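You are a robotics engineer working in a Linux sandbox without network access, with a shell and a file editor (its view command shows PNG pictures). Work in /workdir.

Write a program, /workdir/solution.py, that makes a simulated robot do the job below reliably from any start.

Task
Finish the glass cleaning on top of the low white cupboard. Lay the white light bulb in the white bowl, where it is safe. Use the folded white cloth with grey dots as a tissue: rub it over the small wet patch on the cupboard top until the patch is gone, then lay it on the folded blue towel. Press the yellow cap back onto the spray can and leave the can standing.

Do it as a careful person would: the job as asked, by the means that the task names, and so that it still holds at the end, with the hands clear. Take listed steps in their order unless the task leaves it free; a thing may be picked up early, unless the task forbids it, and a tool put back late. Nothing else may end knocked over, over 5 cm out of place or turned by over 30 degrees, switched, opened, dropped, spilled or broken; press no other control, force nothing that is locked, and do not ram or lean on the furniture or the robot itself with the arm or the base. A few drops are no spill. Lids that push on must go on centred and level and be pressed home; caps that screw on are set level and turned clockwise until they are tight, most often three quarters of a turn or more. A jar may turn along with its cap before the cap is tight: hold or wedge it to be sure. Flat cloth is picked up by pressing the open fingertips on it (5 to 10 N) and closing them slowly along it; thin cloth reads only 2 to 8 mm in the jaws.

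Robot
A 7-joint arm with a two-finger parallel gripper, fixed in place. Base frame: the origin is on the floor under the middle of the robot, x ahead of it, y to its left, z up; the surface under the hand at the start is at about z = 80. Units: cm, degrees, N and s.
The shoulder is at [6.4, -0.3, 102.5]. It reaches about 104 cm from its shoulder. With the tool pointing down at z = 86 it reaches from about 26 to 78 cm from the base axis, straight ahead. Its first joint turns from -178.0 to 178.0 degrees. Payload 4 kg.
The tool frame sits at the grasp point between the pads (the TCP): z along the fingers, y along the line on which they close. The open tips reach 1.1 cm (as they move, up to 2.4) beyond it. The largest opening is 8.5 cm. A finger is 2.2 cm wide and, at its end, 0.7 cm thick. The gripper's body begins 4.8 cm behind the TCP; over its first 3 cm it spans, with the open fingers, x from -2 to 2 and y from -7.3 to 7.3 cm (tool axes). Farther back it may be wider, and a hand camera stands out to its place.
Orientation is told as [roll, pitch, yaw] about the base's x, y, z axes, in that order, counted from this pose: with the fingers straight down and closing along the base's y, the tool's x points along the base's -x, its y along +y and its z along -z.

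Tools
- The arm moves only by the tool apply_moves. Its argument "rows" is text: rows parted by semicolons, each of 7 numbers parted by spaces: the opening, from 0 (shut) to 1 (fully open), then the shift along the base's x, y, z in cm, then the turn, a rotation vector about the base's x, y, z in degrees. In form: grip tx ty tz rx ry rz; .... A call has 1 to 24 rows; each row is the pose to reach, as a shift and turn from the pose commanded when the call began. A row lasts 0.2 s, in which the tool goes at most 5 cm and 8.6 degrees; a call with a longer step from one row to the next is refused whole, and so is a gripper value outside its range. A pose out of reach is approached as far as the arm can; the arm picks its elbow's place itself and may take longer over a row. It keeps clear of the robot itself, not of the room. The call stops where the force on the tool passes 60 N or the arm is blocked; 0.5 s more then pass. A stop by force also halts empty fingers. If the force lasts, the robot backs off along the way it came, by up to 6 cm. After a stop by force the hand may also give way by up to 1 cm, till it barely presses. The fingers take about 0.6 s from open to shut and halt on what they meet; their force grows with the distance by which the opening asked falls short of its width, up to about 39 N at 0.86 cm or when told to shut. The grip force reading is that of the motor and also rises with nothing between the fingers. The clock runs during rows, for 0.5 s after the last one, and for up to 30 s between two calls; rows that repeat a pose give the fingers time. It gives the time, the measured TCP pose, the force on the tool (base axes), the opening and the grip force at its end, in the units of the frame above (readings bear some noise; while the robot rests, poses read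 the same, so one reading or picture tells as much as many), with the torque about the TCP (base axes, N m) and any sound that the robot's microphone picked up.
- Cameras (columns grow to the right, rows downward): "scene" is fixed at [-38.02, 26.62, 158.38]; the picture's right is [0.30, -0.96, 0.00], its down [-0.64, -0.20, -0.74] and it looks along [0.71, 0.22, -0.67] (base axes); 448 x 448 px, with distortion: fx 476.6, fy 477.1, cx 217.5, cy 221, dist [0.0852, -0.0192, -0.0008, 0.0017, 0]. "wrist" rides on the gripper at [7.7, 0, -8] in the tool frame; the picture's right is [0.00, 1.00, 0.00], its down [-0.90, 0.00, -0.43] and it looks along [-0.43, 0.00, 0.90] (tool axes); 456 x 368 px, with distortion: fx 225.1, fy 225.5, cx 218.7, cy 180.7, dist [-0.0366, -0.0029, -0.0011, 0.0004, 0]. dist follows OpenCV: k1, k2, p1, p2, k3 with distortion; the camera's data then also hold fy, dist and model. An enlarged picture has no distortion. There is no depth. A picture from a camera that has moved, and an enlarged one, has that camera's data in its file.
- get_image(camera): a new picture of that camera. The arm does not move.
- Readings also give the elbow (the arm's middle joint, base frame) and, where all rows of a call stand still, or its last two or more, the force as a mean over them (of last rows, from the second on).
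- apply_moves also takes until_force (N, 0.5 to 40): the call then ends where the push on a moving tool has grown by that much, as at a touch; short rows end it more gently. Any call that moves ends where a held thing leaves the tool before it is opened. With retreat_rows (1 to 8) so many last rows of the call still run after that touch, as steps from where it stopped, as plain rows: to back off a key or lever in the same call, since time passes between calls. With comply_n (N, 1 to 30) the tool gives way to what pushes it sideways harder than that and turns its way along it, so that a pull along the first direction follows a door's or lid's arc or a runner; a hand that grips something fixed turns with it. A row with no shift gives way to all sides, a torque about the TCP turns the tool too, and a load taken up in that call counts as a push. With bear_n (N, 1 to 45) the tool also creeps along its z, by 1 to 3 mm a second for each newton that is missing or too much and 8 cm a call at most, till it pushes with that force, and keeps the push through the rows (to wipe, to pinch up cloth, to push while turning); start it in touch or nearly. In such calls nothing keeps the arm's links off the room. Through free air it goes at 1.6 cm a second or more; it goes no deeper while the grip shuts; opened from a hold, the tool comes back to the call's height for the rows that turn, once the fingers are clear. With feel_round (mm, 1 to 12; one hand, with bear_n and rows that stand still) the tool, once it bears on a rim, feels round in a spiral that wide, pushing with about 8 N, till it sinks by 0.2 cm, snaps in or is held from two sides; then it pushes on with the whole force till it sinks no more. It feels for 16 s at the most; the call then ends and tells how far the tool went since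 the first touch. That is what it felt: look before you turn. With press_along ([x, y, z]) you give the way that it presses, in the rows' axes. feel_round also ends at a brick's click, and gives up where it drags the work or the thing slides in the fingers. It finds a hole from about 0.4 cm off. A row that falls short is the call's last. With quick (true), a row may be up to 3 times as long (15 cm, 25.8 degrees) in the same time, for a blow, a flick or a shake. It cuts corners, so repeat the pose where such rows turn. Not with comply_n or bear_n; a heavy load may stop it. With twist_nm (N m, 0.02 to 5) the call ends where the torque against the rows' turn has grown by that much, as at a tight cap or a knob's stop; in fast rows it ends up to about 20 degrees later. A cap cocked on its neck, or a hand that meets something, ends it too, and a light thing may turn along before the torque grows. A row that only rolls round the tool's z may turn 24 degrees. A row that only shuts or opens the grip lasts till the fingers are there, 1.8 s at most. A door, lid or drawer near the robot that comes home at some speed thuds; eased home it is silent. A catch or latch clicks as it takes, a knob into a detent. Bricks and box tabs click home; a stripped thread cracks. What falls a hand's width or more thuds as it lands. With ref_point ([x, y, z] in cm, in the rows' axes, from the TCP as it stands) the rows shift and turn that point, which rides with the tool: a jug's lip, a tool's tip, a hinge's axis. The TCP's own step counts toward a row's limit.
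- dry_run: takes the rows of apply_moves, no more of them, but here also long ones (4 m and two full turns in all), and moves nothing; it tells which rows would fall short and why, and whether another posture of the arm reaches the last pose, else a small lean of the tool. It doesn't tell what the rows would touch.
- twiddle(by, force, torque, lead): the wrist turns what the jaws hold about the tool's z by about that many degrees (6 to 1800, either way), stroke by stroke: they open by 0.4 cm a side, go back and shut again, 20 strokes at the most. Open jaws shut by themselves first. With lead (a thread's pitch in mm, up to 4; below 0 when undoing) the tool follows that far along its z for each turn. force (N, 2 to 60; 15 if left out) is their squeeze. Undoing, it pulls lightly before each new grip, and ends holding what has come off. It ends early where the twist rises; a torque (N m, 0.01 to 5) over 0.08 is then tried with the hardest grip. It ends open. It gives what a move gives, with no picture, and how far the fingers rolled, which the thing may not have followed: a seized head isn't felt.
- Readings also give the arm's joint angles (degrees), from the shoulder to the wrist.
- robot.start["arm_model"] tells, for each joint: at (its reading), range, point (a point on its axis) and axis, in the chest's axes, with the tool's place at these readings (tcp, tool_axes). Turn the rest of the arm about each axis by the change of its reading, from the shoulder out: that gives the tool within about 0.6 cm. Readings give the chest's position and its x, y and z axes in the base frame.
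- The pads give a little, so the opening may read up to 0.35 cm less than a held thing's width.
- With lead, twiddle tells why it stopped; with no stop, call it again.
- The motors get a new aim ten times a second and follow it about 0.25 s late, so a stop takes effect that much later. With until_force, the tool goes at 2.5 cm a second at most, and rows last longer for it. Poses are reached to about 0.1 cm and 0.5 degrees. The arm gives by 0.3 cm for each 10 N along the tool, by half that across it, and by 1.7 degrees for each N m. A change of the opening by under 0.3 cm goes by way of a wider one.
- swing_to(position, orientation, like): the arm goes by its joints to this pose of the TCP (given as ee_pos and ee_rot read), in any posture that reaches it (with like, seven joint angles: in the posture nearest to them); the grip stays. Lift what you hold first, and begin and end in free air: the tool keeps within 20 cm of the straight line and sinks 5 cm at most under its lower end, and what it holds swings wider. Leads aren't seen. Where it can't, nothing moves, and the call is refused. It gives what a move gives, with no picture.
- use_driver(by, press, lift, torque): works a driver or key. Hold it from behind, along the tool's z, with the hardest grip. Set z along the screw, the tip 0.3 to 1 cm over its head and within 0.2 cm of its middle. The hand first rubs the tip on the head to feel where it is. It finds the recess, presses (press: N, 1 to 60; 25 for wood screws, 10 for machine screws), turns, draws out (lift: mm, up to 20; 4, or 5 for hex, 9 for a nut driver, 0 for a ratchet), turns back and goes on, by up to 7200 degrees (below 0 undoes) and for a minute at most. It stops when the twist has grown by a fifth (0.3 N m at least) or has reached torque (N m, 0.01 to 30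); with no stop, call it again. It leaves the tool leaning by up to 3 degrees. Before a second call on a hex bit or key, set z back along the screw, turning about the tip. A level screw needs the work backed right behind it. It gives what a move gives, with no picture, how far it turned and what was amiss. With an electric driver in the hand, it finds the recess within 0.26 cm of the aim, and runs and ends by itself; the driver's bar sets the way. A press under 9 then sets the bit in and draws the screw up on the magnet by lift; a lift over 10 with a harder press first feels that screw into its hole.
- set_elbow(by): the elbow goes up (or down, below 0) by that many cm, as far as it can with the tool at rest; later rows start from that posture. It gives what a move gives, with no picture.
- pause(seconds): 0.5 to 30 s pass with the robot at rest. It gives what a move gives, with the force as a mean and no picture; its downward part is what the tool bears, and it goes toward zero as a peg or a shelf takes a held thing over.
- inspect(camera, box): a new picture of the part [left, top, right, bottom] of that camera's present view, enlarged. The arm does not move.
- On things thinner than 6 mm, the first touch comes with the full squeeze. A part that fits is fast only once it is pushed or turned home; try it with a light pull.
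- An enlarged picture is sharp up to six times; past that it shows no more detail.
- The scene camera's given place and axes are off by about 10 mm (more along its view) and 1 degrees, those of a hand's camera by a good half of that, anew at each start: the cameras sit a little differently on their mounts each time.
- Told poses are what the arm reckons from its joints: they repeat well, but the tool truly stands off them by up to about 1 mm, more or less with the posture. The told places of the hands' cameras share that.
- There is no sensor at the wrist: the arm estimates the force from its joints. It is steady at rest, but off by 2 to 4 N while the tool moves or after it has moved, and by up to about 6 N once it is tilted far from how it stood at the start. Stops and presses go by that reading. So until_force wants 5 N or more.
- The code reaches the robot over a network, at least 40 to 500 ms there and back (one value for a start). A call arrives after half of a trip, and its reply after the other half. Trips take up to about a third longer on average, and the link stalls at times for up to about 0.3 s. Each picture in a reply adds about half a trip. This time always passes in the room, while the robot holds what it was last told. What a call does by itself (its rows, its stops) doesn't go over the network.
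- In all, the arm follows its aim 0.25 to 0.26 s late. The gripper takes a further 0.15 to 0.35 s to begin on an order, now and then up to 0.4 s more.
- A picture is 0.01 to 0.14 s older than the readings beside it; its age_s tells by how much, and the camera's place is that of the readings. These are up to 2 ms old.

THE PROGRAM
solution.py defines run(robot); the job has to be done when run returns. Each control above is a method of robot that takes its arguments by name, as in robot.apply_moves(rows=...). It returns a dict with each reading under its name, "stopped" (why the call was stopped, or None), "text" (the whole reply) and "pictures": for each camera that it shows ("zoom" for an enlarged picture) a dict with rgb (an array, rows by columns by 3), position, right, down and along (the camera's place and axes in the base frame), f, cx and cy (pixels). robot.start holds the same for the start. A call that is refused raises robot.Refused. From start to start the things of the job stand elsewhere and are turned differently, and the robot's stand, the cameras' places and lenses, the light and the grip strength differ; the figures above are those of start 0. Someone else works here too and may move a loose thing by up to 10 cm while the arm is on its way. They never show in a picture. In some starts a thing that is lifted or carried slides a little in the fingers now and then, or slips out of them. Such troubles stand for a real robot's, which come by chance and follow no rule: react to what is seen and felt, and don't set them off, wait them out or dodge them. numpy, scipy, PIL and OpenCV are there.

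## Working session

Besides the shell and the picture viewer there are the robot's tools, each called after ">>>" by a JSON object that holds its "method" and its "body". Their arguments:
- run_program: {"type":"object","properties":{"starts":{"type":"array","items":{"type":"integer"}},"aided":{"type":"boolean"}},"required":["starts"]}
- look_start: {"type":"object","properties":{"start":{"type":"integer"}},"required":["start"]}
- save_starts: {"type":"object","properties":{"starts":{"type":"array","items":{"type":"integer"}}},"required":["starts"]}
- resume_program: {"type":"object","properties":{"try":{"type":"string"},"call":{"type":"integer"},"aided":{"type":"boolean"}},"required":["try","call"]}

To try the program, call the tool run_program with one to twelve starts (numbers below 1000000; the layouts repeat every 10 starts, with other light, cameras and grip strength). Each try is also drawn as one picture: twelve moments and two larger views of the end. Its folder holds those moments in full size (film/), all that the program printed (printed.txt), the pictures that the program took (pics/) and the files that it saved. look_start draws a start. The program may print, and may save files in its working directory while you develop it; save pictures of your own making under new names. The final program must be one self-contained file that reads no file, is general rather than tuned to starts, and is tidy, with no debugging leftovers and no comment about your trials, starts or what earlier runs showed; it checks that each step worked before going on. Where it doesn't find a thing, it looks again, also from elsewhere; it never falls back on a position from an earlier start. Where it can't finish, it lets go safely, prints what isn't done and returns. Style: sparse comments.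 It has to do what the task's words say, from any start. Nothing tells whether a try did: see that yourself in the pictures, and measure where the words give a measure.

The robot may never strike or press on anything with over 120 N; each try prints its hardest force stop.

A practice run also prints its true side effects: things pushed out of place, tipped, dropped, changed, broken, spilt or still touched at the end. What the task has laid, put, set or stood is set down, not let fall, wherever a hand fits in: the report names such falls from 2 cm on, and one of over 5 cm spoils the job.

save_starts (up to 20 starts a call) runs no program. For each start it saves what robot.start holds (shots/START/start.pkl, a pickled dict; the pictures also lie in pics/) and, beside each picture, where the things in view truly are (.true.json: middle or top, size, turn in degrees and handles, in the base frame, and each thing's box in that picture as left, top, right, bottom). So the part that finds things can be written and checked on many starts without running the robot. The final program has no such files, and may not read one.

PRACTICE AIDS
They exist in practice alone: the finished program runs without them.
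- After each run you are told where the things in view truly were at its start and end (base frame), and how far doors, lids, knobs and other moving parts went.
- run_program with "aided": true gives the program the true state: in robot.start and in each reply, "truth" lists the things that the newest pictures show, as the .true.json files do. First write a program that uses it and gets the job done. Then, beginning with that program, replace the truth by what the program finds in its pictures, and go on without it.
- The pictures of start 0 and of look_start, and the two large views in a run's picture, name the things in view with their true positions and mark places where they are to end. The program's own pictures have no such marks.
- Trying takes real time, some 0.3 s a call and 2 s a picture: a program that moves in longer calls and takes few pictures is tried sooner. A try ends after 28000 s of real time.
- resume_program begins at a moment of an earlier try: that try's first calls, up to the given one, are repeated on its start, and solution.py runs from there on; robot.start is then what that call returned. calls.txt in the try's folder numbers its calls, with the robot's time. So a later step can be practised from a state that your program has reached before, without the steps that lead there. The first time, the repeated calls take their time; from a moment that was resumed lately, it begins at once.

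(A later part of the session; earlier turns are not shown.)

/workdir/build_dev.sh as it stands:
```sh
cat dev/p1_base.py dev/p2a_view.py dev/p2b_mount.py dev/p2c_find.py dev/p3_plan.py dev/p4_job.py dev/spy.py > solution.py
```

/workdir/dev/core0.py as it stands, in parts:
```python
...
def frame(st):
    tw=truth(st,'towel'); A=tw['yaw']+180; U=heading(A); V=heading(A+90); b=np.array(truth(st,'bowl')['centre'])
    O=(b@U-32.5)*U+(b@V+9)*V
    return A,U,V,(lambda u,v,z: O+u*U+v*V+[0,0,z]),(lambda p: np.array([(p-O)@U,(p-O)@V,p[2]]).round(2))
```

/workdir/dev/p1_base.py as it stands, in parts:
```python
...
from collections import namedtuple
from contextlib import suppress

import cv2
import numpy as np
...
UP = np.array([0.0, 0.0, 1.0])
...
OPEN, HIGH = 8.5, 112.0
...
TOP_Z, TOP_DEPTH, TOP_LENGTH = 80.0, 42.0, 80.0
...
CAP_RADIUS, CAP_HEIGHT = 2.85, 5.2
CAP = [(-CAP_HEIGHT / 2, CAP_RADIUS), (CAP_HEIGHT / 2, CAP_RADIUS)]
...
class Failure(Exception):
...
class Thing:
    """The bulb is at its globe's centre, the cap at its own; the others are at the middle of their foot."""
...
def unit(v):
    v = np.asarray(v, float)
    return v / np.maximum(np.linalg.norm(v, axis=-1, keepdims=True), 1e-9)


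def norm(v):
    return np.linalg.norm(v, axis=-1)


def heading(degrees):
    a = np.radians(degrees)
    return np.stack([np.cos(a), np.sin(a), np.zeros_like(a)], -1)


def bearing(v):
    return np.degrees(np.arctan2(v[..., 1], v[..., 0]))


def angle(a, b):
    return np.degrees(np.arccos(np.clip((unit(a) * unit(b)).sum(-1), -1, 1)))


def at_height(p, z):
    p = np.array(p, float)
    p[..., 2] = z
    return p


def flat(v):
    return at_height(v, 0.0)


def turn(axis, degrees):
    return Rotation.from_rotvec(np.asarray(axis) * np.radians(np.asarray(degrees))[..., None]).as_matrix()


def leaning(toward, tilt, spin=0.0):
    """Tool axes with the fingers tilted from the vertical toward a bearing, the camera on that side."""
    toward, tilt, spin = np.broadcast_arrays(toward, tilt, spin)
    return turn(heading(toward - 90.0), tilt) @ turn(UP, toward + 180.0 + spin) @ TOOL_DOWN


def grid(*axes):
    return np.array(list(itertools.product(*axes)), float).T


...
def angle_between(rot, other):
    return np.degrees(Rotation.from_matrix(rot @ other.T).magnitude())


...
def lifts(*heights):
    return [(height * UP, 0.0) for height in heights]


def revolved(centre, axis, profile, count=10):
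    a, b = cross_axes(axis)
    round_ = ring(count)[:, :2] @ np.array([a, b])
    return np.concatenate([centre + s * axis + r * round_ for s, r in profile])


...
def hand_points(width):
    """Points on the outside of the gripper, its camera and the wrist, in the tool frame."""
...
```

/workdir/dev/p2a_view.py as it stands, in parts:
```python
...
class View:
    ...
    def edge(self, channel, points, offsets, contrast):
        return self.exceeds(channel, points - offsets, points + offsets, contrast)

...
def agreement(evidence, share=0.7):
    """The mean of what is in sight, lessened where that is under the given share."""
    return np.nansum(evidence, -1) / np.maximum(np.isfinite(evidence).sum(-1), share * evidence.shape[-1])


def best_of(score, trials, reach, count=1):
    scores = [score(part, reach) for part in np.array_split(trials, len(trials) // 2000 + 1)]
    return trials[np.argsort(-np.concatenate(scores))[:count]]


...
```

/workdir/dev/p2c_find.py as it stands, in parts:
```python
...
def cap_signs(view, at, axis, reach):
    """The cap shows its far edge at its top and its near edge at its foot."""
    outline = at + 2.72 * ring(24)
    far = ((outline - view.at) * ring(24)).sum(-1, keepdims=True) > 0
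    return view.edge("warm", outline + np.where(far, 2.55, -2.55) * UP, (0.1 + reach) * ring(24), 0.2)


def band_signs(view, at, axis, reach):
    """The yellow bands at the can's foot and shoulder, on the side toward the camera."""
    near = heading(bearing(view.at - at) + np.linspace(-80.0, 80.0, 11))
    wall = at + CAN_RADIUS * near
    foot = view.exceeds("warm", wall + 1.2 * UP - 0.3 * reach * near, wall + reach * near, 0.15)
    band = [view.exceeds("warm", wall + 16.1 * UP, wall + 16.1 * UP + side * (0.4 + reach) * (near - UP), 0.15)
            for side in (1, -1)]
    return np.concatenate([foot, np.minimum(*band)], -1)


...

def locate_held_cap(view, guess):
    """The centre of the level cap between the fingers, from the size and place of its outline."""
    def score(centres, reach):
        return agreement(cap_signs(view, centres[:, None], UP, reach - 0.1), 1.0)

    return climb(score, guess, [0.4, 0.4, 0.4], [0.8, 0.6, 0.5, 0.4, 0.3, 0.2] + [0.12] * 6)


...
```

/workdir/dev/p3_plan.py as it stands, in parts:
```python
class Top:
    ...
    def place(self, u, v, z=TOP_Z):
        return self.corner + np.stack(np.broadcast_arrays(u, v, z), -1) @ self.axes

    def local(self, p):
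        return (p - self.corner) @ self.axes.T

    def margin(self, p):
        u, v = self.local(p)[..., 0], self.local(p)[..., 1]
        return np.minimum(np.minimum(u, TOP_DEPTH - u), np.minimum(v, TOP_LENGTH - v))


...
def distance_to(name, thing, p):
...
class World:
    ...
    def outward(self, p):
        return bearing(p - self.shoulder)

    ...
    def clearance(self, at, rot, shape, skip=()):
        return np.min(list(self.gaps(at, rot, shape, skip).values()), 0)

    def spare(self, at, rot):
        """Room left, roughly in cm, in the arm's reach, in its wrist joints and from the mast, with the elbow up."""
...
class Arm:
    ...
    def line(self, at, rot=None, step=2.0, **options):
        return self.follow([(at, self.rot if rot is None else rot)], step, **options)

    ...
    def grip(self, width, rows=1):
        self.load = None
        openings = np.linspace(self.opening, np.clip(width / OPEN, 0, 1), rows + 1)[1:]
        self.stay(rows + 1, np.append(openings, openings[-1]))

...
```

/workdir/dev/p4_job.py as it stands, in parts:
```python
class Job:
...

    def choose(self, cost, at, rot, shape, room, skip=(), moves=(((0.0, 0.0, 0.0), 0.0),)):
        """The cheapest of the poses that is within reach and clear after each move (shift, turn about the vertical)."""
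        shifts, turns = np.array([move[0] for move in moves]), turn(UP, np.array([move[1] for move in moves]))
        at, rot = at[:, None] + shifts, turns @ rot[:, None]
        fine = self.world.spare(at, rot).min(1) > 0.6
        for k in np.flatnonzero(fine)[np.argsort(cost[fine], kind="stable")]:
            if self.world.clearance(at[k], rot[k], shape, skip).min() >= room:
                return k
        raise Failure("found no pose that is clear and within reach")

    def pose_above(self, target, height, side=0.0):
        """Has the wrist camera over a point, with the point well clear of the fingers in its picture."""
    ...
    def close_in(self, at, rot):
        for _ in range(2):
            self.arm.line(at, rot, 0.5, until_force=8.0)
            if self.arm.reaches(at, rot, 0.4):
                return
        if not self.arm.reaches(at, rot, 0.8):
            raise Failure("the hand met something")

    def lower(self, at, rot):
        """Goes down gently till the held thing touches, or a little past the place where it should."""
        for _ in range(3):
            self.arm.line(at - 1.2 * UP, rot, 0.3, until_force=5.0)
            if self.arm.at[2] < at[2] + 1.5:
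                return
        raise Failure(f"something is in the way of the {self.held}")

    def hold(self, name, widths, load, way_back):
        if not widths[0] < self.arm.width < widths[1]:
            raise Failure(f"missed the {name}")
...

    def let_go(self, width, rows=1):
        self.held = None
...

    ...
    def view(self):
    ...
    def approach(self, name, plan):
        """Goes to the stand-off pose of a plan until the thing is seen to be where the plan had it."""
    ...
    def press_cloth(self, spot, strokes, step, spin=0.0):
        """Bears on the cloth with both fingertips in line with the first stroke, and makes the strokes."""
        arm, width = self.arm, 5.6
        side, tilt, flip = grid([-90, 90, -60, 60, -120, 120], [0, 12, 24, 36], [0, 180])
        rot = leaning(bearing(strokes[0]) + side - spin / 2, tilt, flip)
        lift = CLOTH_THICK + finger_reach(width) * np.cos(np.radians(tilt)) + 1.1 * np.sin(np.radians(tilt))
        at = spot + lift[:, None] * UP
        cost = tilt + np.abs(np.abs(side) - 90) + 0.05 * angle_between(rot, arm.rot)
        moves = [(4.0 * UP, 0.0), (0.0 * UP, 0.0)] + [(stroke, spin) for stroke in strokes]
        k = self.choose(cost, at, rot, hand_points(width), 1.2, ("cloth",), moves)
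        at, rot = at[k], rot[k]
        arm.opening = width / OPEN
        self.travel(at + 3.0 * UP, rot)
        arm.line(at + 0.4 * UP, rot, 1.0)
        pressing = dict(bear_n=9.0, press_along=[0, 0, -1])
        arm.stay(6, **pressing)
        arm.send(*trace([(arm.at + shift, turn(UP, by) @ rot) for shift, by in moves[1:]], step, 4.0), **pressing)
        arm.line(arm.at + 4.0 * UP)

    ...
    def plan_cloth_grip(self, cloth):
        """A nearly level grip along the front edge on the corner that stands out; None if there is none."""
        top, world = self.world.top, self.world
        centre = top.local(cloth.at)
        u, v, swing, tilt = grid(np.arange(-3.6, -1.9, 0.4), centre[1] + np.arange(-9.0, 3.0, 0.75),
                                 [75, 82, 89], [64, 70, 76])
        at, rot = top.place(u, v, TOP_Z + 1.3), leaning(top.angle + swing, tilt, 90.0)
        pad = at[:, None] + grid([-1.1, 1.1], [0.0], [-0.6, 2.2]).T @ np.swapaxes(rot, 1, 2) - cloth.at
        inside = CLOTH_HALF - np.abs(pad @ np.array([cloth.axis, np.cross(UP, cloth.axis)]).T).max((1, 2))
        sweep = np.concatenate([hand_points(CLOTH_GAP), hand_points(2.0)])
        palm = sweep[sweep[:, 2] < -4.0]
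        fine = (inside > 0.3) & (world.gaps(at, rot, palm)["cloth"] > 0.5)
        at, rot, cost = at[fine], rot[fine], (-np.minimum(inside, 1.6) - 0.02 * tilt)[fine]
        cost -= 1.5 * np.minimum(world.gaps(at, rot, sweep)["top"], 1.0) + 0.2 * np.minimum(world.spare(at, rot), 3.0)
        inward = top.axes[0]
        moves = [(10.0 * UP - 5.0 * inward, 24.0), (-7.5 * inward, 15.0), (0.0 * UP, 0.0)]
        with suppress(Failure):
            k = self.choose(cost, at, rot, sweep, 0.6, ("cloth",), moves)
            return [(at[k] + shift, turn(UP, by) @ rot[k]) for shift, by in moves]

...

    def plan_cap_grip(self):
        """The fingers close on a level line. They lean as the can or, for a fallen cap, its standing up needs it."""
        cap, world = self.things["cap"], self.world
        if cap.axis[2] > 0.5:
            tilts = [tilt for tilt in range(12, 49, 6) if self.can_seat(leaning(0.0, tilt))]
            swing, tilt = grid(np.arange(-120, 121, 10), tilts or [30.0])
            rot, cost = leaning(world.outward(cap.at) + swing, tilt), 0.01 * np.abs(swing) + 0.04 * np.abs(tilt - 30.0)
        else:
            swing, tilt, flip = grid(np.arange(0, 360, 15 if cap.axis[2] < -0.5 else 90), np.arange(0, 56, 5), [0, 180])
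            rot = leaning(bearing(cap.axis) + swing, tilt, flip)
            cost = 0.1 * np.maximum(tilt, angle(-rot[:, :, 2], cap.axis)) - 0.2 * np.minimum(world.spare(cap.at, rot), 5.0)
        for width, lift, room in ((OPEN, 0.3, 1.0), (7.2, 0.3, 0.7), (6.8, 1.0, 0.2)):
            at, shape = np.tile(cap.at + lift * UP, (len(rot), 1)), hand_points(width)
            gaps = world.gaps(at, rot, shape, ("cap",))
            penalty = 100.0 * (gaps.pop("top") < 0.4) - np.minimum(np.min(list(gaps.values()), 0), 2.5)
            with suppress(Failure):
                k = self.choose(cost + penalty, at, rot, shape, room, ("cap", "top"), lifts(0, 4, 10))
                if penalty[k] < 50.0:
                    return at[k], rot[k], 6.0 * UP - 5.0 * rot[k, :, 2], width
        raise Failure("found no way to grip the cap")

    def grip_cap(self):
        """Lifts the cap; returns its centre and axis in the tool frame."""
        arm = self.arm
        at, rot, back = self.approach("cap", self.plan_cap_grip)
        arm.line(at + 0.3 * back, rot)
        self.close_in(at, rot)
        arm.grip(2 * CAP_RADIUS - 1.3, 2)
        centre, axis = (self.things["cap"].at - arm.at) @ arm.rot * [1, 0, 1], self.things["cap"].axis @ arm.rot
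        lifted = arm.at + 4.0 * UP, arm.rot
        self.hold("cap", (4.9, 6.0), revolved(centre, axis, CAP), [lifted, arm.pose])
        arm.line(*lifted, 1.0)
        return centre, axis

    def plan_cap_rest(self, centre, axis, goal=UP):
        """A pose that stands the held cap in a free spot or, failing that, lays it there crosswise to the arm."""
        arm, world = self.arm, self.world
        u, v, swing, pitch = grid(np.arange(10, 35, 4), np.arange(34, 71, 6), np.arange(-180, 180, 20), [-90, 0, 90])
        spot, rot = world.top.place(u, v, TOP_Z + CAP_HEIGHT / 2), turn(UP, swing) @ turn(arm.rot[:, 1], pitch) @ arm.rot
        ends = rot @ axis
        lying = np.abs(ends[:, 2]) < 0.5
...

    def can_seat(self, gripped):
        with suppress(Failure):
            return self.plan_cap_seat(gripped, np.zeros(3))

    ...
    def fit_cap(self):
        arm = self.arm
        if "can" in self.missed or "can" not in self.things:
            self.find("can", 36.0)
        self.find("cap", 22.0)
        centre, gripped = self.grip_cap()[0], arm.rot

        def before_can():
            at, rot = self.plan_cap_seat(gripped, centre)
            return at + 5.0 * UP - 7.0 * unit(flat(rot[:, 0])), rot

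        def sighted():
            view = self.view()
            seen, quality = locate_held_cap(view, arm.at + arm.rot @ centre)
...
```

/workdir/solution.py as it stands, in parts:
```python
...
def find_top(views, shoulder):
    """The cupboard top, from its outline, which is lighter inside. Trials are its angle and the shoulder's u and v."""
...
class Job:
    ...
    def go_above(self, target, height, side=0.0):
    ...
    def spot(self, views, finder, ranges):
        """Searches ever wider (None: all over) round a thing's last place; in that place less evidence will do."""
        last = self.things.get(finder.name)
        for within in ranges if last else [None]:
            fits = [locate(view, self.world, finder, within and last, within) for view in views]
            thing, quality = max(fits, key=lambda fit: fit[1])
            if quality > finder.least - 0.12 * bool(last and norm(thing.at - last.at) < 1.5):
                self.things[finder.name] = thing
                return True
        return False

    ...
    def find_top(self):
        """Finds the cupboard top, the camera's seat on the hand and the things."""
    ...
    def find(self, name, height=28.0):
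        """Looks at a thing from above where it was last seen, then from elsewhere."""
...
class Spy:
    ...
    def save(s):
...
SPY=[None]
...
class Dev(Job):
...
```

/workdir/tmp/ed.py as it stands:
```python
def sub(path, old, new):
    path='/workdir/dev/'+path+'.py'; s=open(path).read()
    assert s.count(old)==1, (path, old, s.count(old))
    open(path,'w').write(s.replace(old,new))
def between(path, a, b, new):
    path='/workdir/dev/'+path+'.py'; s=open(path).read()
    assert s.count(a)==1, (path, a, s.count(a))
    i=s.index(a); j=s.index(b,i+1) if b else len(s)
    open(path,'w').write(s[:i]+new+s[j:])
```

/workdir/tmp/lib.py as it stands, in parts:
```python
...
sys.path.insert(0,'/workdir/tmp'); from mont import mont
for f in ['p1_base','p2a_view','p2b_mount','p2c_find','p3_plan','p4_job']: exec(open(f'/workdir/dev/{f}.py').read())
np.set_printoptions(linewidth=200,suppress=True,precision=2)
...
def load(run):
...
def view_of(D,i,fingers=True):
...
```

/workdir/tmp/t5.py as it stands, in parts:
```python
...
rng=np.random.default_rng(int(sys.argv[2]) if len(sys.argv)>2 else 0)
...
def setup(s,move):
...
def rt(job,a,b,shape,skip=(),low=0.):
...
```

```bash
cd /workdir && export OMP_NUM_THREADS=1 && cat > tmp/e.py <<'E'
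exec(open('/workdir/tmp/ed.py').read())
between('p4_job','    def plan_cap_grip(self):','    def can_seat(','''    def plan_cap_grip(self):
        """The fingers close on a level line, and lean as far as the arm needs to reach the top of the can."""
        cap, world = self.things["cap"], self.world
        if cap.axis[2] > 0.5:
            tilts = [tilt for tilt in range(12, 49, 6) if self.can_seat(leaning(0.0, tilt))]
            swing, tilt = grid(np.arange(-120, 121, 10), tilts or [30.0])
            rot, cost = leaning(world.outward(cap.at) + swing, tilt), 0.01 * np.abs(swing) + 0.04 * np.abs(tilt - 30.0)
        else:
            toward, tilt = grid(fallen_bearings(cap, 90), np.arange(-35, 56, 5))
            rot = leaning(toward, tilt)
            cost = 0.04 * np.abs(tilt) + 0.01 * angle(heading(toward), heading(world.outward(cap.at)))
        for width, lift, room in ((OPEN, 0.3, 1.0), (7.2, 0.3, 0.7), (6.8, 1.0, 0.2), (6.3, 1.5, 0.0)):
            at, shape = np.tile(cap.at + lift * UP, (len(rot), 1)), hand_points(width)
            roomy = np.minimum(world.clearance(at, rot, shape, ("cap", "top")), 2.5)
            with suppress(Failure):
                k = self.choose(cost - roomy, at, rot, shape, room, ("cap", "top"), lifts(0, 4, 10))
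                return at[k], rot[k], 6.0 * UP - 5.0 * rot[k, :, 2], width
        raise Failure("found no way to grip the cap")

    def grip_cap(self, plan):
        """Lifts the cap; returns its centre and axis in the tool frame."""
        arm = self.arm
        at, rot, back = self.approach("cap", plan)
        arm.line(at + 0.3 * back, rot)
        self.close_in(at, rot)
        arm.grip(2 * CAP_RADIUS - 1.3, 2)
        centre, axis = (self.things["cap"].at - arm.at) @ arm.rot * [1, 0, 1], self.things["cap"].axis @ arm.rot
        lifted = arm.at + 4.0 * UP, arm.rot
        self.hold("cap", (4.9, 6.0), revolved(centre, axis, CAP), [lifted, arm.pose])
        arm.line(*lifted, 1.0)
        return centre, axis

    def put_cap_down(self, spot, rots, centre, axis):
        """Sets the held cap on the top, in the nearest of these turns of the hand."""
        arm = self.arm
        at = at_height(spot, TOP_Z + CAP_HEIGHT / 2) - rots @ centre
        k = self.choose(angle_between(rots, arm.rot), at, rots, hand_points(7.2), 0.3, ("cap", "top"), lifts(0, 4))
        self.travel(at[k] + 4.0 * UP, rots[k])
        self.lower(at[k], rots[k])
        self.let_go(7.2, 2)
        self.things["cap"] = Thing(at[k] + rots[k] @ centre, rots[k] @ axis)
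        arm.line(arm.at + 4.0 * UP - 5.0 * arm.rot[:, 2], step=1.0)

    def tipping_place(self, spots, bearings, room):
        """Where, along which bearing and from which tilt on the hand can lean over by a right angle."""
        k, toward, tilt = grid(range(len(spots)), bearings, [45, 55, 65])
        at, rot = spots[k.astype(int)], leaning(toward, tilt)
        cost = 0.1 * norm(at - self.things["cap"].at) + 0.05 * tilt
        for by in (0, 90):
            cost -= np.minimum(self.world.spare(at, leaning(toward, tilt - by)), 5.0)
        moves = [(lift * UP, 0.0, by) for lift, by in ((0, 0), (8, 0), (4, 30), (4, 60), (8, 90), (0, 90))]
        k = self.choose(cost, at, rot, hand_points(OPEN), room, ("cap", "top"), moves)
        return at[k], toward[k], tilt[k]

    def tip_cap(self, goal=UP):
        """Turns the fallen cap by a right angle toward upright."""
        def plan():
            cap = self.things["cap"]
            at, toward, tilt = self.tipping_place(cap.at[None] + 0.2 * UP, fallen_bearings(cap, 180), 1.0)
            ends[:] = sorted(leaning(toward, [tilt, tilt - 90.0]), key=lambda rot: rot[:, 2] @ cap.axis * goal[2])
            return at, ends[0], 5.0 * UP - 5.0 * ends[0][:, 2], OPEN

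        ends = []
        centre, axis = self.grip_cap(plan)
        self.put_cap_down(self.things["cap"].at, ends[1][None], centre, axis)

    def shift_cap(self):
        """Takes the fallen cap to where it can be tipped."""
        spots = self.world.top.place(*grid(np.arange(10, 31, 3), np.arange(34, 71, 4)), TOP_Z + CAP_HEIGHT / 2)
        spot, toward, _ = self.tipping_place(spots, np.arange(0, 360, 15), 3.5)
        turns = toward - fallen_bearings(self.things["cap"], 180)
        centre, axis = self.grip_cap(self.plan_cap_grip)
        self.put_cap_down(spot, turn(UP, turns) @ self.arm.rot, centre, axis)

''')
sub('p4_job','self.grip_cap()[0]','self.grip_cap(self.plan_cap_grip)[0]')
between('p4_job','    def choose(self','        fine = self','''    def choose(self, cost, at, rot, shape, room, skip=(), moves=((0.0 * UP, 0.0, 0.0),)):
        """The cheapest pose that is clear and in reach after each move: a shift, a turn and a loss of tilt."""
        shifts, turns, tips = (np.array(part, float) for part in zip(*moves))
        at, rot = at[:, None] + shifts, turn(UP, turns) @ rot[:, None] @ turn([0.0, -1.0, 0.0], tips)
''')
sub('p1_base','''    return [(height * UP, 0.0) for height in heights]
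''','''    return [(height * UP, 0.0, 0.0) for height in heights]


def fallen_bearings(cap, step):
    """Bearings at these steps from a lying cap's axis; all round one that is upside down."""
    return bearing(cap.axis) + np.arange(0.0, 360.0, step if abs(cap.axis[2]) < 0.5 else 15.0)
''')
sub('p4_job','''        moves = [(4.0 * UP, 0.0), (0.0 * UP, 0.0)] + [(stroke, spin) for stroke in strokes]''','''        moves = lifts(4, 0) + [(stroke, spin, 0.0) for stroke in strokes]''')
sub('p4_job','for shift, by in moves[1:]]','for shift, by, _ in moves[1:]]')
sub('p4_job','[(10.0 * UP - 5.0 * inward, 24.0), (-7.5 * inward, 15.0), (0.0 * UP, 0.0)]','[(10.0 * UP - 5.0 * inward, 24.0, 0.0), (-7.5 * inward, 15.0, 0.0), *lifts(0)]')
sub('p4_job','for shift, by in moves]','for shift, by, _ in moves]')
E
python tmp/e.py; cat > tmp/t6.py <<'E'
exec(open('/workdir/tmp/t5.py').read().split('for k in range(int(sys.argv[1]))')[0])
print(angle_between(leaning(20.,45.)@turn([0,-1.,0],30.),leaning(20.,15.)))
for k in range(int(sys.argv[1])):
    s=k%10; job,note=setup(s,k>=30); top=job.world.top; W=job.world; out=[]; arm=job.arm
    job.things['bulb']=Thing(job.things['bowl'].at+4*UP,heading(0.)); job.things['cloth']=Thing(job.things['towel'].at+5.6*UP,heading(0.))
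    while True:
        axis=-UP if rng.random()<0.2 else heading(rng.uniform(0,360)); at=top.place(min(rng.normal(30,9),39.8),rng.normal(45,10),82.7); pts=revolved(at,axis,CAP)
        if top.local(pts)[:,0].max()<43 and top.margin(at)>1 and min(distance_to(n,t,pts).min() for n,t in job.things.items() if n!='cap')>0.1: break
    job.things['cap']=Thing(at,axis); t=time.time()
    def grip_cap(plan):
        cap=job.things['cap']; look=job.pose_above(cap.at,22.)
        at,rot,back,w=plan(); out.append('t%.0f w%.1f'%(angle(rot[:,2],-UP),w)); out.append(rt(job,look,(at+back,rot),hand_points(w)))
        arm.at,arm.rot=at+4*UP,rot; c=(cap.at-at)@rot; ax=cap.axis@rot; arm.load=revolved(c,ax,CAP); return c,ax
    def travel(at,rot):
        out.append('-> t%.0f turn %.0f'%(angle(rot[:,2],-UP),angle_between(arm.rot,rot))); out.append(rt(job,arm.pose,(at,rot),np.concatenate([hand_points(5.6),arm.load]),('cap',),1.0)+' |')
    job.grip_cap=grip_cap; job.travel=travel; job.lower=job.let_go=arm.line=lambda *a,**k:None
    try:
        for _ in range(5):
            cap=job.things['cap']; out.append('%s %s'%(top.local(cap.at)[:2].round(0),'UP' if cap.axis[2]>.5 else 'inv' if cap.axis[2]<-.5 else '%.0f'%((bearing(cap.axis)-W.outward(cap.at))%360)))
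            if cap.axis[2]>.5: grip_cap(job.plan_cap_grip); break
            try: job.tipping_place(cap.at[None],fallen_bearings(cap,180),1.5); step=job.tip_cap
            except Failure: step=job.shift_cap
            step()
        else: out.append('LOOP')
    except Failure as e: out.append('FAIL '+str(e)+' can'+str(top.local(job.things['can'].at)[:2].round(1)))
    print(s,'%.0fs'%(time.time()-t),' '.join(out),flush=True)
E
python tmp/t6.py 70 1 can > tmp/o.txt; head -14 tmp/o.txt; grep -E "LOOP|FAIL" tmp/o.txt
```

```text
1.0959540453557397e-14
0 1s [33. 32.] 285 t0 w8.5 0v z94 -> t0 turn 18 0v z87 | [19. 42.] 289 t45 w8.5 0v z94 -> t45 turn 90 0v z87 | [19. 42.] UP t30 w8.5 0v z94
1 1s [26. 51.] 210 t35 w8.5 1v z95 FAIL found no pose that is clear and within reach can[30.4 48.7]
2 1s [27. 37.] inv t0 w8.5 0v z94 -> t0 turn 0 2v z87 | [19. 50.] inv t45 w8.5 1v z94 -> t45 turn 90 0v z87 | [19. 50.] 72 t45 w8.5 1v z94 -> t45 turn 90 0v z87 | [19. 50.] UP t30 w8.5 0v z94
3 1s [28. 58.] 189 t15 w8.5 1v z95 -> t15 turn 60 2v z88 | [13. 46.] 250 t45 w8.5 0v z94 -> t45 turn 90 0v z87 | [13. 46.] UP t30 w8.5 0v z94
4 0s [13. 43.] 314 t0 w8.5 0v z94 -> t0 turn 46 0v z87 | [13. 58.] 255 t45 w8.5 0v z94 -> t45 turn 90 0v z87 | [13. 58.] UP t30 w8.5 0v z94
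5 1s [32. 66.] 337 t25 w8.5 1v z95 -> t25 turn 88 3v z87 | [19. 46.] 258 t45 w8.5 0v z94 -> t45 turn 90 0v z87 | [19. 46.] UP t30 w8.5 0v z94
6 0s [31. 33.] inv t0 w8.5 0v z94 -> t0 turn 0 0v z87 | [22. 46.] inv t55 w8.5 0v z94 -> t35 turn 90 0v z87 | [22. 46.] 259 t55 w8.5 0v z94 -> t35 turn 90 0v z87 | [22. 46.] UP t30 w8.5 0v z94
7 0s [21. 44.] 24 t0 w8.5 0v z94 -> t0 turn 56 0v z87 | [19. 46.] 78 t45 w8.5 0v z94 -> t45 turn 90 0v z87 | [19. 46.] UP t30 w8.5 0v z94
8 1s [25. 51.] 195 t25 w8.5 2v z95 FAIL found no pose that is clear and within reach can[29.3 44.5]
9 0s [23. 52.] 255 t40 w8.5 0v z94 FAIL found no pose that is clear and within reach can[31.4 53.4]
0 2s [38. 34.] inv t45 w8.5 1v z94 -> t45 turn 75 3v z87 | [16. 50.] inv t45 w8.5 2v z95 -> t45 turn 90 0v z87 | [16. 50.] 67 t45 w8.5 2v z94 -> t45 turn 90 0v z87 | [16. 50.] UP t30 w8.5 0v z94
1 1s [19. 42.] 247 t5 w8.5 0v z94 -> t5 turn 14 1v z87 | [16. 46.] 256 t45 w8.5 0v z94 -> t45 turn 90 0v z87 | [16. 46.] UP t30 w8.5 0v z94
2 2s [32. 35.] inv t0 w8.5 0v z94 -> t0 turn 0 1v z88 | [19. 50.] inv t45 w8.5 1v z94 -> t45 turn 90 0v z87 | [19. 50.] 72 t45 w8.5 1v z94 -> t45 turn 90 0v z87 | [19. 50.] UP t30 w8.5 0v z94
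1 1s [26. 51.] 210 t35 w8.5 1v z95 FAIL found no pose that is clear and within reach can[30.4 48.7]
8 1s [25. 51.] 195 t25 w8.5 2v z95 FAIL found no pose that is clear and within reach can[29.3 44.5]
9 0s [23. 52.] 255 t40 w8.5 0v z94 FAIL found no pose that is clear and within reach can[31.4 53.4]
3 1s [30. 38.] 341 t15 w8.5 2v z96 FAIL found no pose that is clear and within reach can[27.2 45.9]
5 0s [36. 70.] 50 t45 w8.5 0v z94 FAIL found no pose that is clear and within reach can[32.  54.1]
2 0s [33. 49.] 274 FAIL found no way to grip the cap can[38.4 53.1]
3 1s [17. 53.] inv t0 w8.5 0v z94 -> t0 turn 0 0v z87 | [10. 46.] inv t45 w8.5 0v z94 FAIL found no pose that is clear and within reach can[25.7 38.3]
6 0s [31. 49.] 96 t30 w8.5 0v z94 FAIL found no pose that is clear and within reach can[38.3 52.9]
9 1s [36. 54.] 198 FAIL found no way to grip the cap can[27.7 54.2]
0 7s [32. 38.] 356 t20 w8.5 2v z96 -> t20 turn 89 FAIL no route can[31.9 45.4]
3 1s [33. 55.] 14 FAIL found no way to grip the cap can[27.  49.3]
4 1s [39. 39.] 134 FAIL found no way to grip the cap can[28.  43.2]
8 1s [30. 59.] 268 FAIL found no pose that is clear and within reach can[25.9 42.2]
```

```bash
cd /workdir && export OMP_NUM_THREADS=1 && cat > tmp/e.py <<'E'
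exec(open('/workdir/tmp/ed.py').read())
sub('p4_job','def tip_cap(self, goal=UP):','def tip_cap(self):')
sub('p4_job',' @ cap.axis * goal[2])',' @ cap.axis)')
sub('p4_job','''        self.put_cap_down(spot, turn(UP, turns) @ self.arm.rot, centre, axis)
''','''        swing, tip = grid(turns, np.arange(-55, 56, 5))
        rots = turn(UP, swing) @ self.arm.rot @ turn([0.0, 1.0, 0.0], tip)
        self.put_cap_down(spot, rots[(tip == 0) | (abs(axis[1]) > 0.9)], centre, axis)
''')
sub('p2c_find','''def band_signs(''','''def lying_cap_signs(view, at, axis, reach):
    """Its two flanks, and of each end the half of the rim that stands against the top."""
    side = unit(np.cross(axis, at - view.at))
    near, arc = np.cross(axis, side), heading(np.linspace(-70.0, 70.0, 6))
    signs = []
    for way in (1, -1):
        end = at + way * 2.58 * axis
        facing = np.sign(((view.at - end) * way * axis).sum(-1, keepdims=True))
        rim = end + 2.78 * (arc[:, 1:2] * side - facing * arc[:, :1] * near)
        flank = at + np.linspace(-2.1, 2.1, 6)[:, None] * axis + way * 2.78 * side
        signs += [view.edge("warm", rim, way * (0.1 + reach) * axis, 0.2),
                  view.edge("warm", flank, way * (0.1 + reach) * side, 0.2)]
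    return np.concatenate(signs, -1)


def band_signs(''')
sub('p2c_find','''def locate_held_cap(''','''def settle_cap(view, cap, axis):
    """Tells a lying cap from a standing one. Which end is the closed one is taken over from the given axis."""
    def score(trials, reach, signs):
        return agreement(signs(view, at_height(trials, cap.at[2] + 0.2)[:, None], heading(trials[:, 2])[:, None], reach))

    trials = flat(cap.at) + grid(*[np.arange(-1.2, 1.3, 0.3)] * 2, np.arange(0.0, 180.0, 10.0)).T
    lying = partial(score, signs=lying_cap_signs)
    trial, quality = climb(lying, best_of(lying, trials, 0.15)[0], [0.2, 0.2, 4.0], np.linspace(0.15, 0.0, 7))
    if quality > agreement(cap_signs(view, cap.at, UP, 0.0)):
        cap = Thing(at_height(trial, cap.at[2] + 0.2), heading(trial[2]))
    return Thing(cap.at, cap.axis if cap.axis @ axis > -0.5 else -cap.axis)


def locate_held_cap(''')
sub('p1_base','from contextlib import suppress\n','from contextlib import suppress\nfrom functools import partial\n')
E
python tmp/e.py; python tmp/t6.py 70 1 can > tmp/o.txt; grep -E "LOOP|FAIL" tmp/o.txt
cat > tmp/g7.py <<'E'
exec(open('/workdir/tmp/lib.py').read())
_c=climb
def climb(*a,**k):
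    global Q; r=_c(*a,**k); Q=r[1]; return r
for a in sys.argv[1:]:
    run,_,idx=a.partition(':'); D=load(run); top=D['W'].top
    for i in ([j for x in idx.split(',') for j in (range(int(x.split('-')[0]),int(x.split('-')[-1])+1))] if idx else range(len(D['log']))):
        if i>=len(D['log']): continue
        l=D['log'][i]
        f=max([f for f in l['fits'] if f[0]=='cap'],key=lambda f:f[-1],default=None)
        if f is None or f[-1]<0.5 or f[4][2]>84: continue
        v=view_of(D,i); dist=norm(v.at-f[4]); c=settle_cap(v,Thing(f[4]),UP)
        print(run[-3:],i,'d%.0f'%dist,'old %.2f up %.2f lying %.2f'%(f[-1],agreement(cap_signs(v,f[4],UP,0.)),Q),'yaw %.0f'%((bearing(c.axis)-top.angle)%360) if c.axis[2]<.5 else 'UP',top.local(c.at)[:2].round(2))
E
python tmp/g7.py 021_start116:2-4,23-35 021_start110 021_start111
```

```text
3 5s [30. 38.] 341 t15 w8.5 2v z96 -> t20 turn 76 FAIL no route can[27.2 45.9]
2 0s [33. 49.] 274 FAIL found no way to grip the cap can[38.4 53.1]
3 1s [17. 53.] inv t0 w8.5 0v z94 -> t0 turn 0 0v z87 | [10. 46.] inv t45 w8.5 0v z94 FAIL found no pose that is clear and within reach can[25.7 38.3]
9 0s [36. 54.] 198 FAIL found no way to grip the cap can[27.7 54.2]
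0 8s [32. 38.] 356 t20 w8.5 2v z96 -> t20 turn 89 FAIL no route can[31.9 45.4]
3 1s [33. 55.] 14 FAIL found no way to grip the cap can[27.  49.3]
4 0s [39. 39.] 134 FAIL found no way to grip the cap can[28.  43.2]
8 1s [30. 59.] 268 FAIL found no pose that is clear and within reach can[25.9 42.2]
116 2 d45 old 0.93 up 0.68 lying 0.51 UP [32.9  36.48]
116 3 d46 old 0.89 up 0.58 lying 0.45 UP [33.06 36.22]
116 4 d48 old 0.87 up 0.60 lying 0.51 UP [32.94 36.06]
116 23 d22 old 0.99 up 0.88 lying 0.46 UP [33.02 36.46]
116 24 d21 old 1.00 up 0.94 lying 0.41 UP [32.95 36.41]
116 25 d24 old 0.91 up 0.59 lying 0.78 yaw 62 [37.7  42.03]
116 26 d21 old 0.85 up 0.53 lying 0.73 yaw 61 [37.59 41.93]
116 27 d22 old 0.89 up 0.57 lying 0.73 yaw 63 [38.07 42.07]
116 28 d21 old 0.86 up 0.52 lying 0.73 yaw 63 [37.97 42.03]
116 29 d22 old 0.89 up 0.58 lying 0.73 yaw 65 [37.94 42.36]
116 30 d21 old 0.83 up 0.51 lying 0.73 yaw 65 [37.88 42.32]
116 31 d49 old 0.82 up 0.52 lying 0.63 yaw 69 [37.89 42.58]
116 32 d46 old 0.60 up 0.36 lying 0.67 yaw 67 [38.07 42.39]
116 33 d46 old 0.60 up 0.36 lying 0.57 yaw 67 [37.97 42.15]
116 34 d22 old 0.90 up 0.53 lying 0.74 yaw 68 [37.85 42.52]
116 35 d21 old 0.88 up 0.50 lying 0.68 yaw 337 [37.73 42.7 ]
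110 0 d49 old 0.90 up 0.56 lying 0.39 UP [33.06 36.15]
110 1 d51 old 0.89 up 0.58 lying 0.48 UP [33.21 36.48]
110 2 d47 old 0.95 up 0.65 lying 0.45 UP [33.11 36.33]
110 3 d46 old 0.95 up 0.67 lying 0.52 UP [33.22 36.39]
110 4 d47 old 0.89 up 0.58 lying 0.45 UP [33.05 36.09]
110 5 d50 old 0.84 up 0.59 lying 0.52 UP [33.   35.89]
110 8 d32 old 0.86 up 0.58 lying 0.64 yaw 97 [33.21 36.34]
110 9 d33 old 0.92 up 0.72 lying 0.59 UP [33.25 36.34]
110 10 d38 old 0.79 up 0.65 lying 0.54 UP [33.23 36.02]
110 14 d41 old 0.57 up 0.42 lying 0.32 UP [33.25 35.93]
110 15 d41 old 0.57 up 0.43 lying 0.42 UP [33.17 35.96]
110 18 d41 old 0.57 up 0.42 lying 0.36 UP [33.2  35.91]
110 22 d24 old 0.99 up 0.86 lying 0.48 UP [33.24 36.12]
110 23 d23 old 0.99 up 0.92 lying 0.41 UP [33.17 36.08]
111 0 d59 old 0.90 up 0.55 lying 0.47 UP [33.41 35.89]
111 1 d48 old 0.91 up 0.57 lying 0.39 UP [33.08 36.45]
111 2 d45 old 0.94 up 0.64 lying 0.47 UP [33.1  36.69]
111 3 d46 old 0.86 up 0.52 lying 0.41 UP [33.22 36.34]
111 4 d49 old 0.56 up 0.38 lying 0.40 yaw 104 [33.19 36.2 ]
111 7 d27 old 0.79 up 0.59 lying 0.50 UP [33.23 36.59]
111 8 d31 old 0.74 up 0.61 lying 0.60 UP [33.41 36.51]
111 13 d40 old 0.57 up 0.42 lying 0.28 UP [33.51 36.34]
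111 14 d40 old 0.57 up 0.42 lying 0.33 UP [33.49 36.38]
111 17 d40 old 0.57 up 0.41 lying 0.33 UP [33.51 36.33]
111 21 d23 old 0.99 up 0.88 lying 0.48 UP [33.42 36.64]
111 22 d22 old 1.00 up 0.92 lying 0.45 UP [33.3  36.57]
```

```bash
cd /workdir && export OMP_NUM_THREADS=1 && cat > tmp/e.py <<'E'
exec(open('/workdir/tmp/ed.py').read())
between('p2c_find','def settle_cap(','def locate_held_cap(','''def locate_lying_cap(views, near, bearings):
    """The cap on its side, near this place and one of these bearings; and how well the views agree with that."""
    def score(trials, reach):
        at, axis = at_height(trials, near[2] + 0.2)[:, None], heading(trials[:, 2])[:, None]
        return agreement(np.hstack([lying_cap_signs(view, at, axis, reach) for view in views]))

    shifts = grid(*[np.arange(-1.2, 1.3, 0.3)] * 2, [-10.0, 0.0, 10.0]).T
    guesses = [best_of(score, at_height(near, turned) + shifts, 0.15)[0] for turned in bearings]
    fits = [climb(score, guess, [0.2, 0.2, 4.0], np.linspace(0.15, 0.0, 7)) for guess in guesses]
    trial, quality = max(fits, key=lambda fit: fit[1])
    return Thing(at_height(trial, near[2] + 0.2), heading(trial[2])), quality


''')
sub('p1_base','from functools import partial\n','')
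sub('p4_job','''                self.things[finder.name] = thing
                return True
''','''                if finder.name == "cap" and last:
                    lying = abs(last.axis[2]) < 0.5
                    thing = locate_lying_cap(views, thing.at, [bearing(last.axis)])[0] if lying else Thing(thing.at, last.axis)
                self.things[finder.name] = thing
                return True
''')
E
python tmp/e.py
cat > dev/x_cap.py <<'E'

def run(robot):
    SPY[0]=robot=Spy(robot); robot.job=job=Dev(robot); W=job.world
    def shots(tag):
        job.find('cap',22.); cap=job.things['cap']; robot.log[-1].update(state=tag,cap=(cap.at,cap.axis),off=0)
        print(tag,W.top.local(cap.at).round(1),cap.axis.round(2),robot.tr.get('cap'))
        d=cap.axis if abs(cap.axis[2])<.5 else heading(W.outward(cap.at)+180)
        for off,h in (((9,20),(-9,20)) if abs(cap.axis[2])<.5 else ((5,20),)):
            try: job.go_above(at_height(cap.at,TOP_Z+2.6)+off*d,h)
            except Failure as e: print('  no view',off,e); continue
            job.view(); robot.log[-1].update(state=tag,cap=(cap.at,cap.axis),off=off)
    def tip(sign):
        job.things['cap'].axis*=sign; job.tip_cap(); job.things['cap'].axis*=sign
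    try:
        job.find_top(); job.find('cap',22.)
        job.things['cap'].axis*=-1; job.shift_cap(); job.things['cap'].axis*=-1; shots('up')
        tip(-1); shots('lying'); tip(-1); shots('down'); tip(1); shots('lying'); tip(1); shots('up')
    finally: robot.save()
E
sh build_dev.sh; cat dev/x_cap.py >> solution.py
```

```text
(no output)
```

>>> {"method": "run_program", "body": {"starts": [200,204,207], "aided": true}}

```text
start 200: the program crashed; ended at 21 s after 12 calls; force stops 0; side effects: none; picture: runs/022_start200/film.png
truly, at the start (base frame, cm): light bulb middle [19.3, 75.5, 82.9], turned -150.0 degrees; serving bowl middle [52.5, 39.8, 84.0], turned -135.0 degrees; folded cleaning cloth middle [14.8, 46.1, 81.0], turned 112.0 degrees; folded hand towel middle [33.2, 29.0, 82.7], turned -135.0 degrees; furniture polish can middle [22.7, 64.7, 89.7], turned -100.0 degrees
truly, at the end (base frame, cm): light bulb middle [19.3, 75.5, 82.9], turned -150.0 degrees; serving bowl middle [52.5, 39.8, 84.0], turned -135.0 degrees; folded cleaning cloth middle [14.8, 46.1, 81.0], turned 112.0 degrees; folded hand towel middle [33.2, 29.0, 82.7], turned -135.0 degrees; furniture polish can middle [22.7, 64.7, 89.7], turned -100.0 degrees; lid middle [37.5, 54.5, 82.6], turned -135.0 degrees; right low cupboard door middle [26.1, 20.7, 64.0], turned to 0.0 degrees (shut 0.0, open 108.0)
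truly, parts that move: right low cupboard door turns from 0 (shut) to 108 (open) degrees: 0 at the start, 0 to 0 on the way, 0 at the end
Traceback (most recent call last):
  File "solution.py", line 1535, in run
    job.things['cap'].axis*=-1; job.shift_cap(); job.things['cap'].axis*=-1; shots('up')
                                ~~~~~~~~~~~~~^^
  File "solution.py", line 1367, in shift_cap
    spot, toward, _ = self.tipping_place(spots, np.arange(0, 360, 15), 3.5)
                      ~~~~~~~~~~~~~~~~~~^^^^^^^^^^^^^^^^^^^^^^^^^^^^^^^^^^^
  File "solution.py", line 1349, in tipping_place
    k = self.choose(cost, at, rot, hand_points(OPEN), room, ("cap", "top"), moves)
  File "solution.py", line 825, in choose
    raise Failure("found no pose that is clear and within reach")
<run_path>.Failure: found no pose that is clear and within reach

start 204: the program ran to its end; ended at 175 s after 86 calls; force stops 0; side effects: none; picture: runs/022_start204/film.png
truly, at the start (base frame, cm): light bulb middle [54.3, 56.9, 82.9], turned -180.0 degrees; serving bowl middle [65.3, -4.0, 84.0], turned 180.0 degrees; folded cleaning cloth middle [46.4, 24.9, 81.0], turned 11.0 degrees; folded hand towel middle [44.0, 2.0, 82.7], turned 180.0 degrees; furniture polish can middle [65.7, 25.4, 89.7], turned 102.0 degrees; lid middle [65.0, 17.0, 82.6], turned -180.0 degrees
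truly, at the end (base frame, cm): light bulb middle [54.3, 56.9, 82.9], turned -180.0 degrees; serving bowl middle [65.3, -4.0, 84.0], turned 180.0 degrees; folded cleaning cloth middle [46.4, 24.9, 81.0], turned 11.0 degrees; folded hand towel middle [44.0, 2.0, 82.7], turned 180.0 degrees; furniture polish can middle [65.7, 25.4, 89.7], turned 102.0 degrees; lid middle [42.1, 46.9, 82.6], turned 166.0 degrees; left low cupboard door middle [33.1, 40.8, 64.0], turned to 0.0 degrees (shut 0.0, open 108.0)
truly, parts that move: right low cupboard door turns from 0 (shut) to 108 (open) degrees: 0 at the start, 0 to 0 on the way, 0 at the end; left low cupboard door turns from 0 (shut) to 108 (open) degrees: 0 at the start, 0 to 0 on the way, 0 at the end
up [10.1 66.2 82.6] [0. 0. 1.] {'name': 'lid', 'centre': [42.2, 46.9, 82.6], 'size': [5.7, 5.7, 5.2], 'yaw': 165.0, 'tilt': 0, 'foot_top_z': [80.0, 85.2]}
lying [10.  65.9 82.8] [ 0.73 -0.68  0.  ] {'name': 'lid', 'centre': [42.1, 46.6, 82.9], 'size': [5.7, 5.7, 5.2], 'yaw': -133.0, 'tilt': 90, 'foot_top_z': [78.8, 86.9]}
down [ 9.9 65.8 82.6] [-0.   -0.01 -1.  ] {'name': 'lid', 'centre': [42.1, 46.6, 82.6], 'size': [5.7, 5.7, 5.2], 'yaw': -83.0, 'tilt': 180, 'foot_top_z': [80.0, 85.2]}
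lying [10.1 66.1 82.8] [ 0.71 -0.7   0.  ] {'name': 'lid', 'centre': [42.3, 46.8, 82.9], 'size': [5.7, 5.7, 5.2], 'yaw': -134.0, 'tilt': 90, 'foot_top_z': [79.0, 86.8]}
up [10.  66.2 82.6] [0. 0. 1.] {'name': 'lid', 'centre': [42.1, 46.9, 82.6], 'size': [5.7, 5.7, 5.2], 'yaw': 166.0, 'tilt': 0, 'foot_top_z': [80.0, 85.2]}

start 207: the program crashed; ended at 30 s after 12 calls; force stops 0; side effects: none; picture: runs/022_start207/film.png
truly, at the start (base frame, cm): light bulb middle [27.5, 79.6, 82.9], turned -57.0 degrees; serving bowl middle [56.1, 43.4, 84.0], turned -135.0 degrees; folded cleaning cloth middle [24.1, 51.8, 81.0], turned -63.0 degrees; folded hand towel middle [36.8, 32.5, 82.7], turned -135.0 degrees; furniture polish can middle [35.7, 67.3, 89.7], turned -48.0 degrees
truly, at the end (base frame, cm): light bulb middle [27.5, 79.6, 82.9], turned -57.0 degrees; serving bowl middle [56.1, 43.4, 84.0], turned -135.0 degrees; folded cleaning cloth middle [24.1, 51.8, 81.0], turned -63.0 degrees; folded hand towel middle [36.8, 32.5, 82.7], turned -135.0 degrees; furniture polish can middle [35.7, 67.3, 89.7], turned -48.0 degrees; lid middle [41.0, 58.0, 82.6], turned -135.0 degrees; right low cupboard door middle [29.6, 24.2, 64.0], turned to 0.0 degrees (shut 0.0, open 108.0)
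truly, parts that move: right low cupboard door turns from 0 (shut) to 108 (open) degrees: 0 at the start, 0 to 0 on the way, 0 at the end
Traceback (most recent call last):
  File "solution.py", line 1535, in run
    job.things['cap'].axis*=-1; job.shift_cap(); job.things['cap'].axis*=-1; shots('up')
                                ~~~~~~~~~~~~~^^
  File "solution.py", line 1367, in shift_cap
    spot, toward, _ = self.tipping_place(spots, np.arange(0, 360, 15), 3.5)
                      ~~~~~~~~~~~~~~~~~~^^^^^^^^^^^^^^^^^^^^^^^^^^^^^^^^^^^
  File "solution.py", line 1349, in tipping_place
    k = self.choose(cost, at, rot, hand_points(OPEN), room, ("cap", "top"), moves)
  File "solution.py", line 825, in choose
    raise Failure("found no pose that is clear and within reach")
<run_path>.Failure: found no pose that is clear and within reach
```

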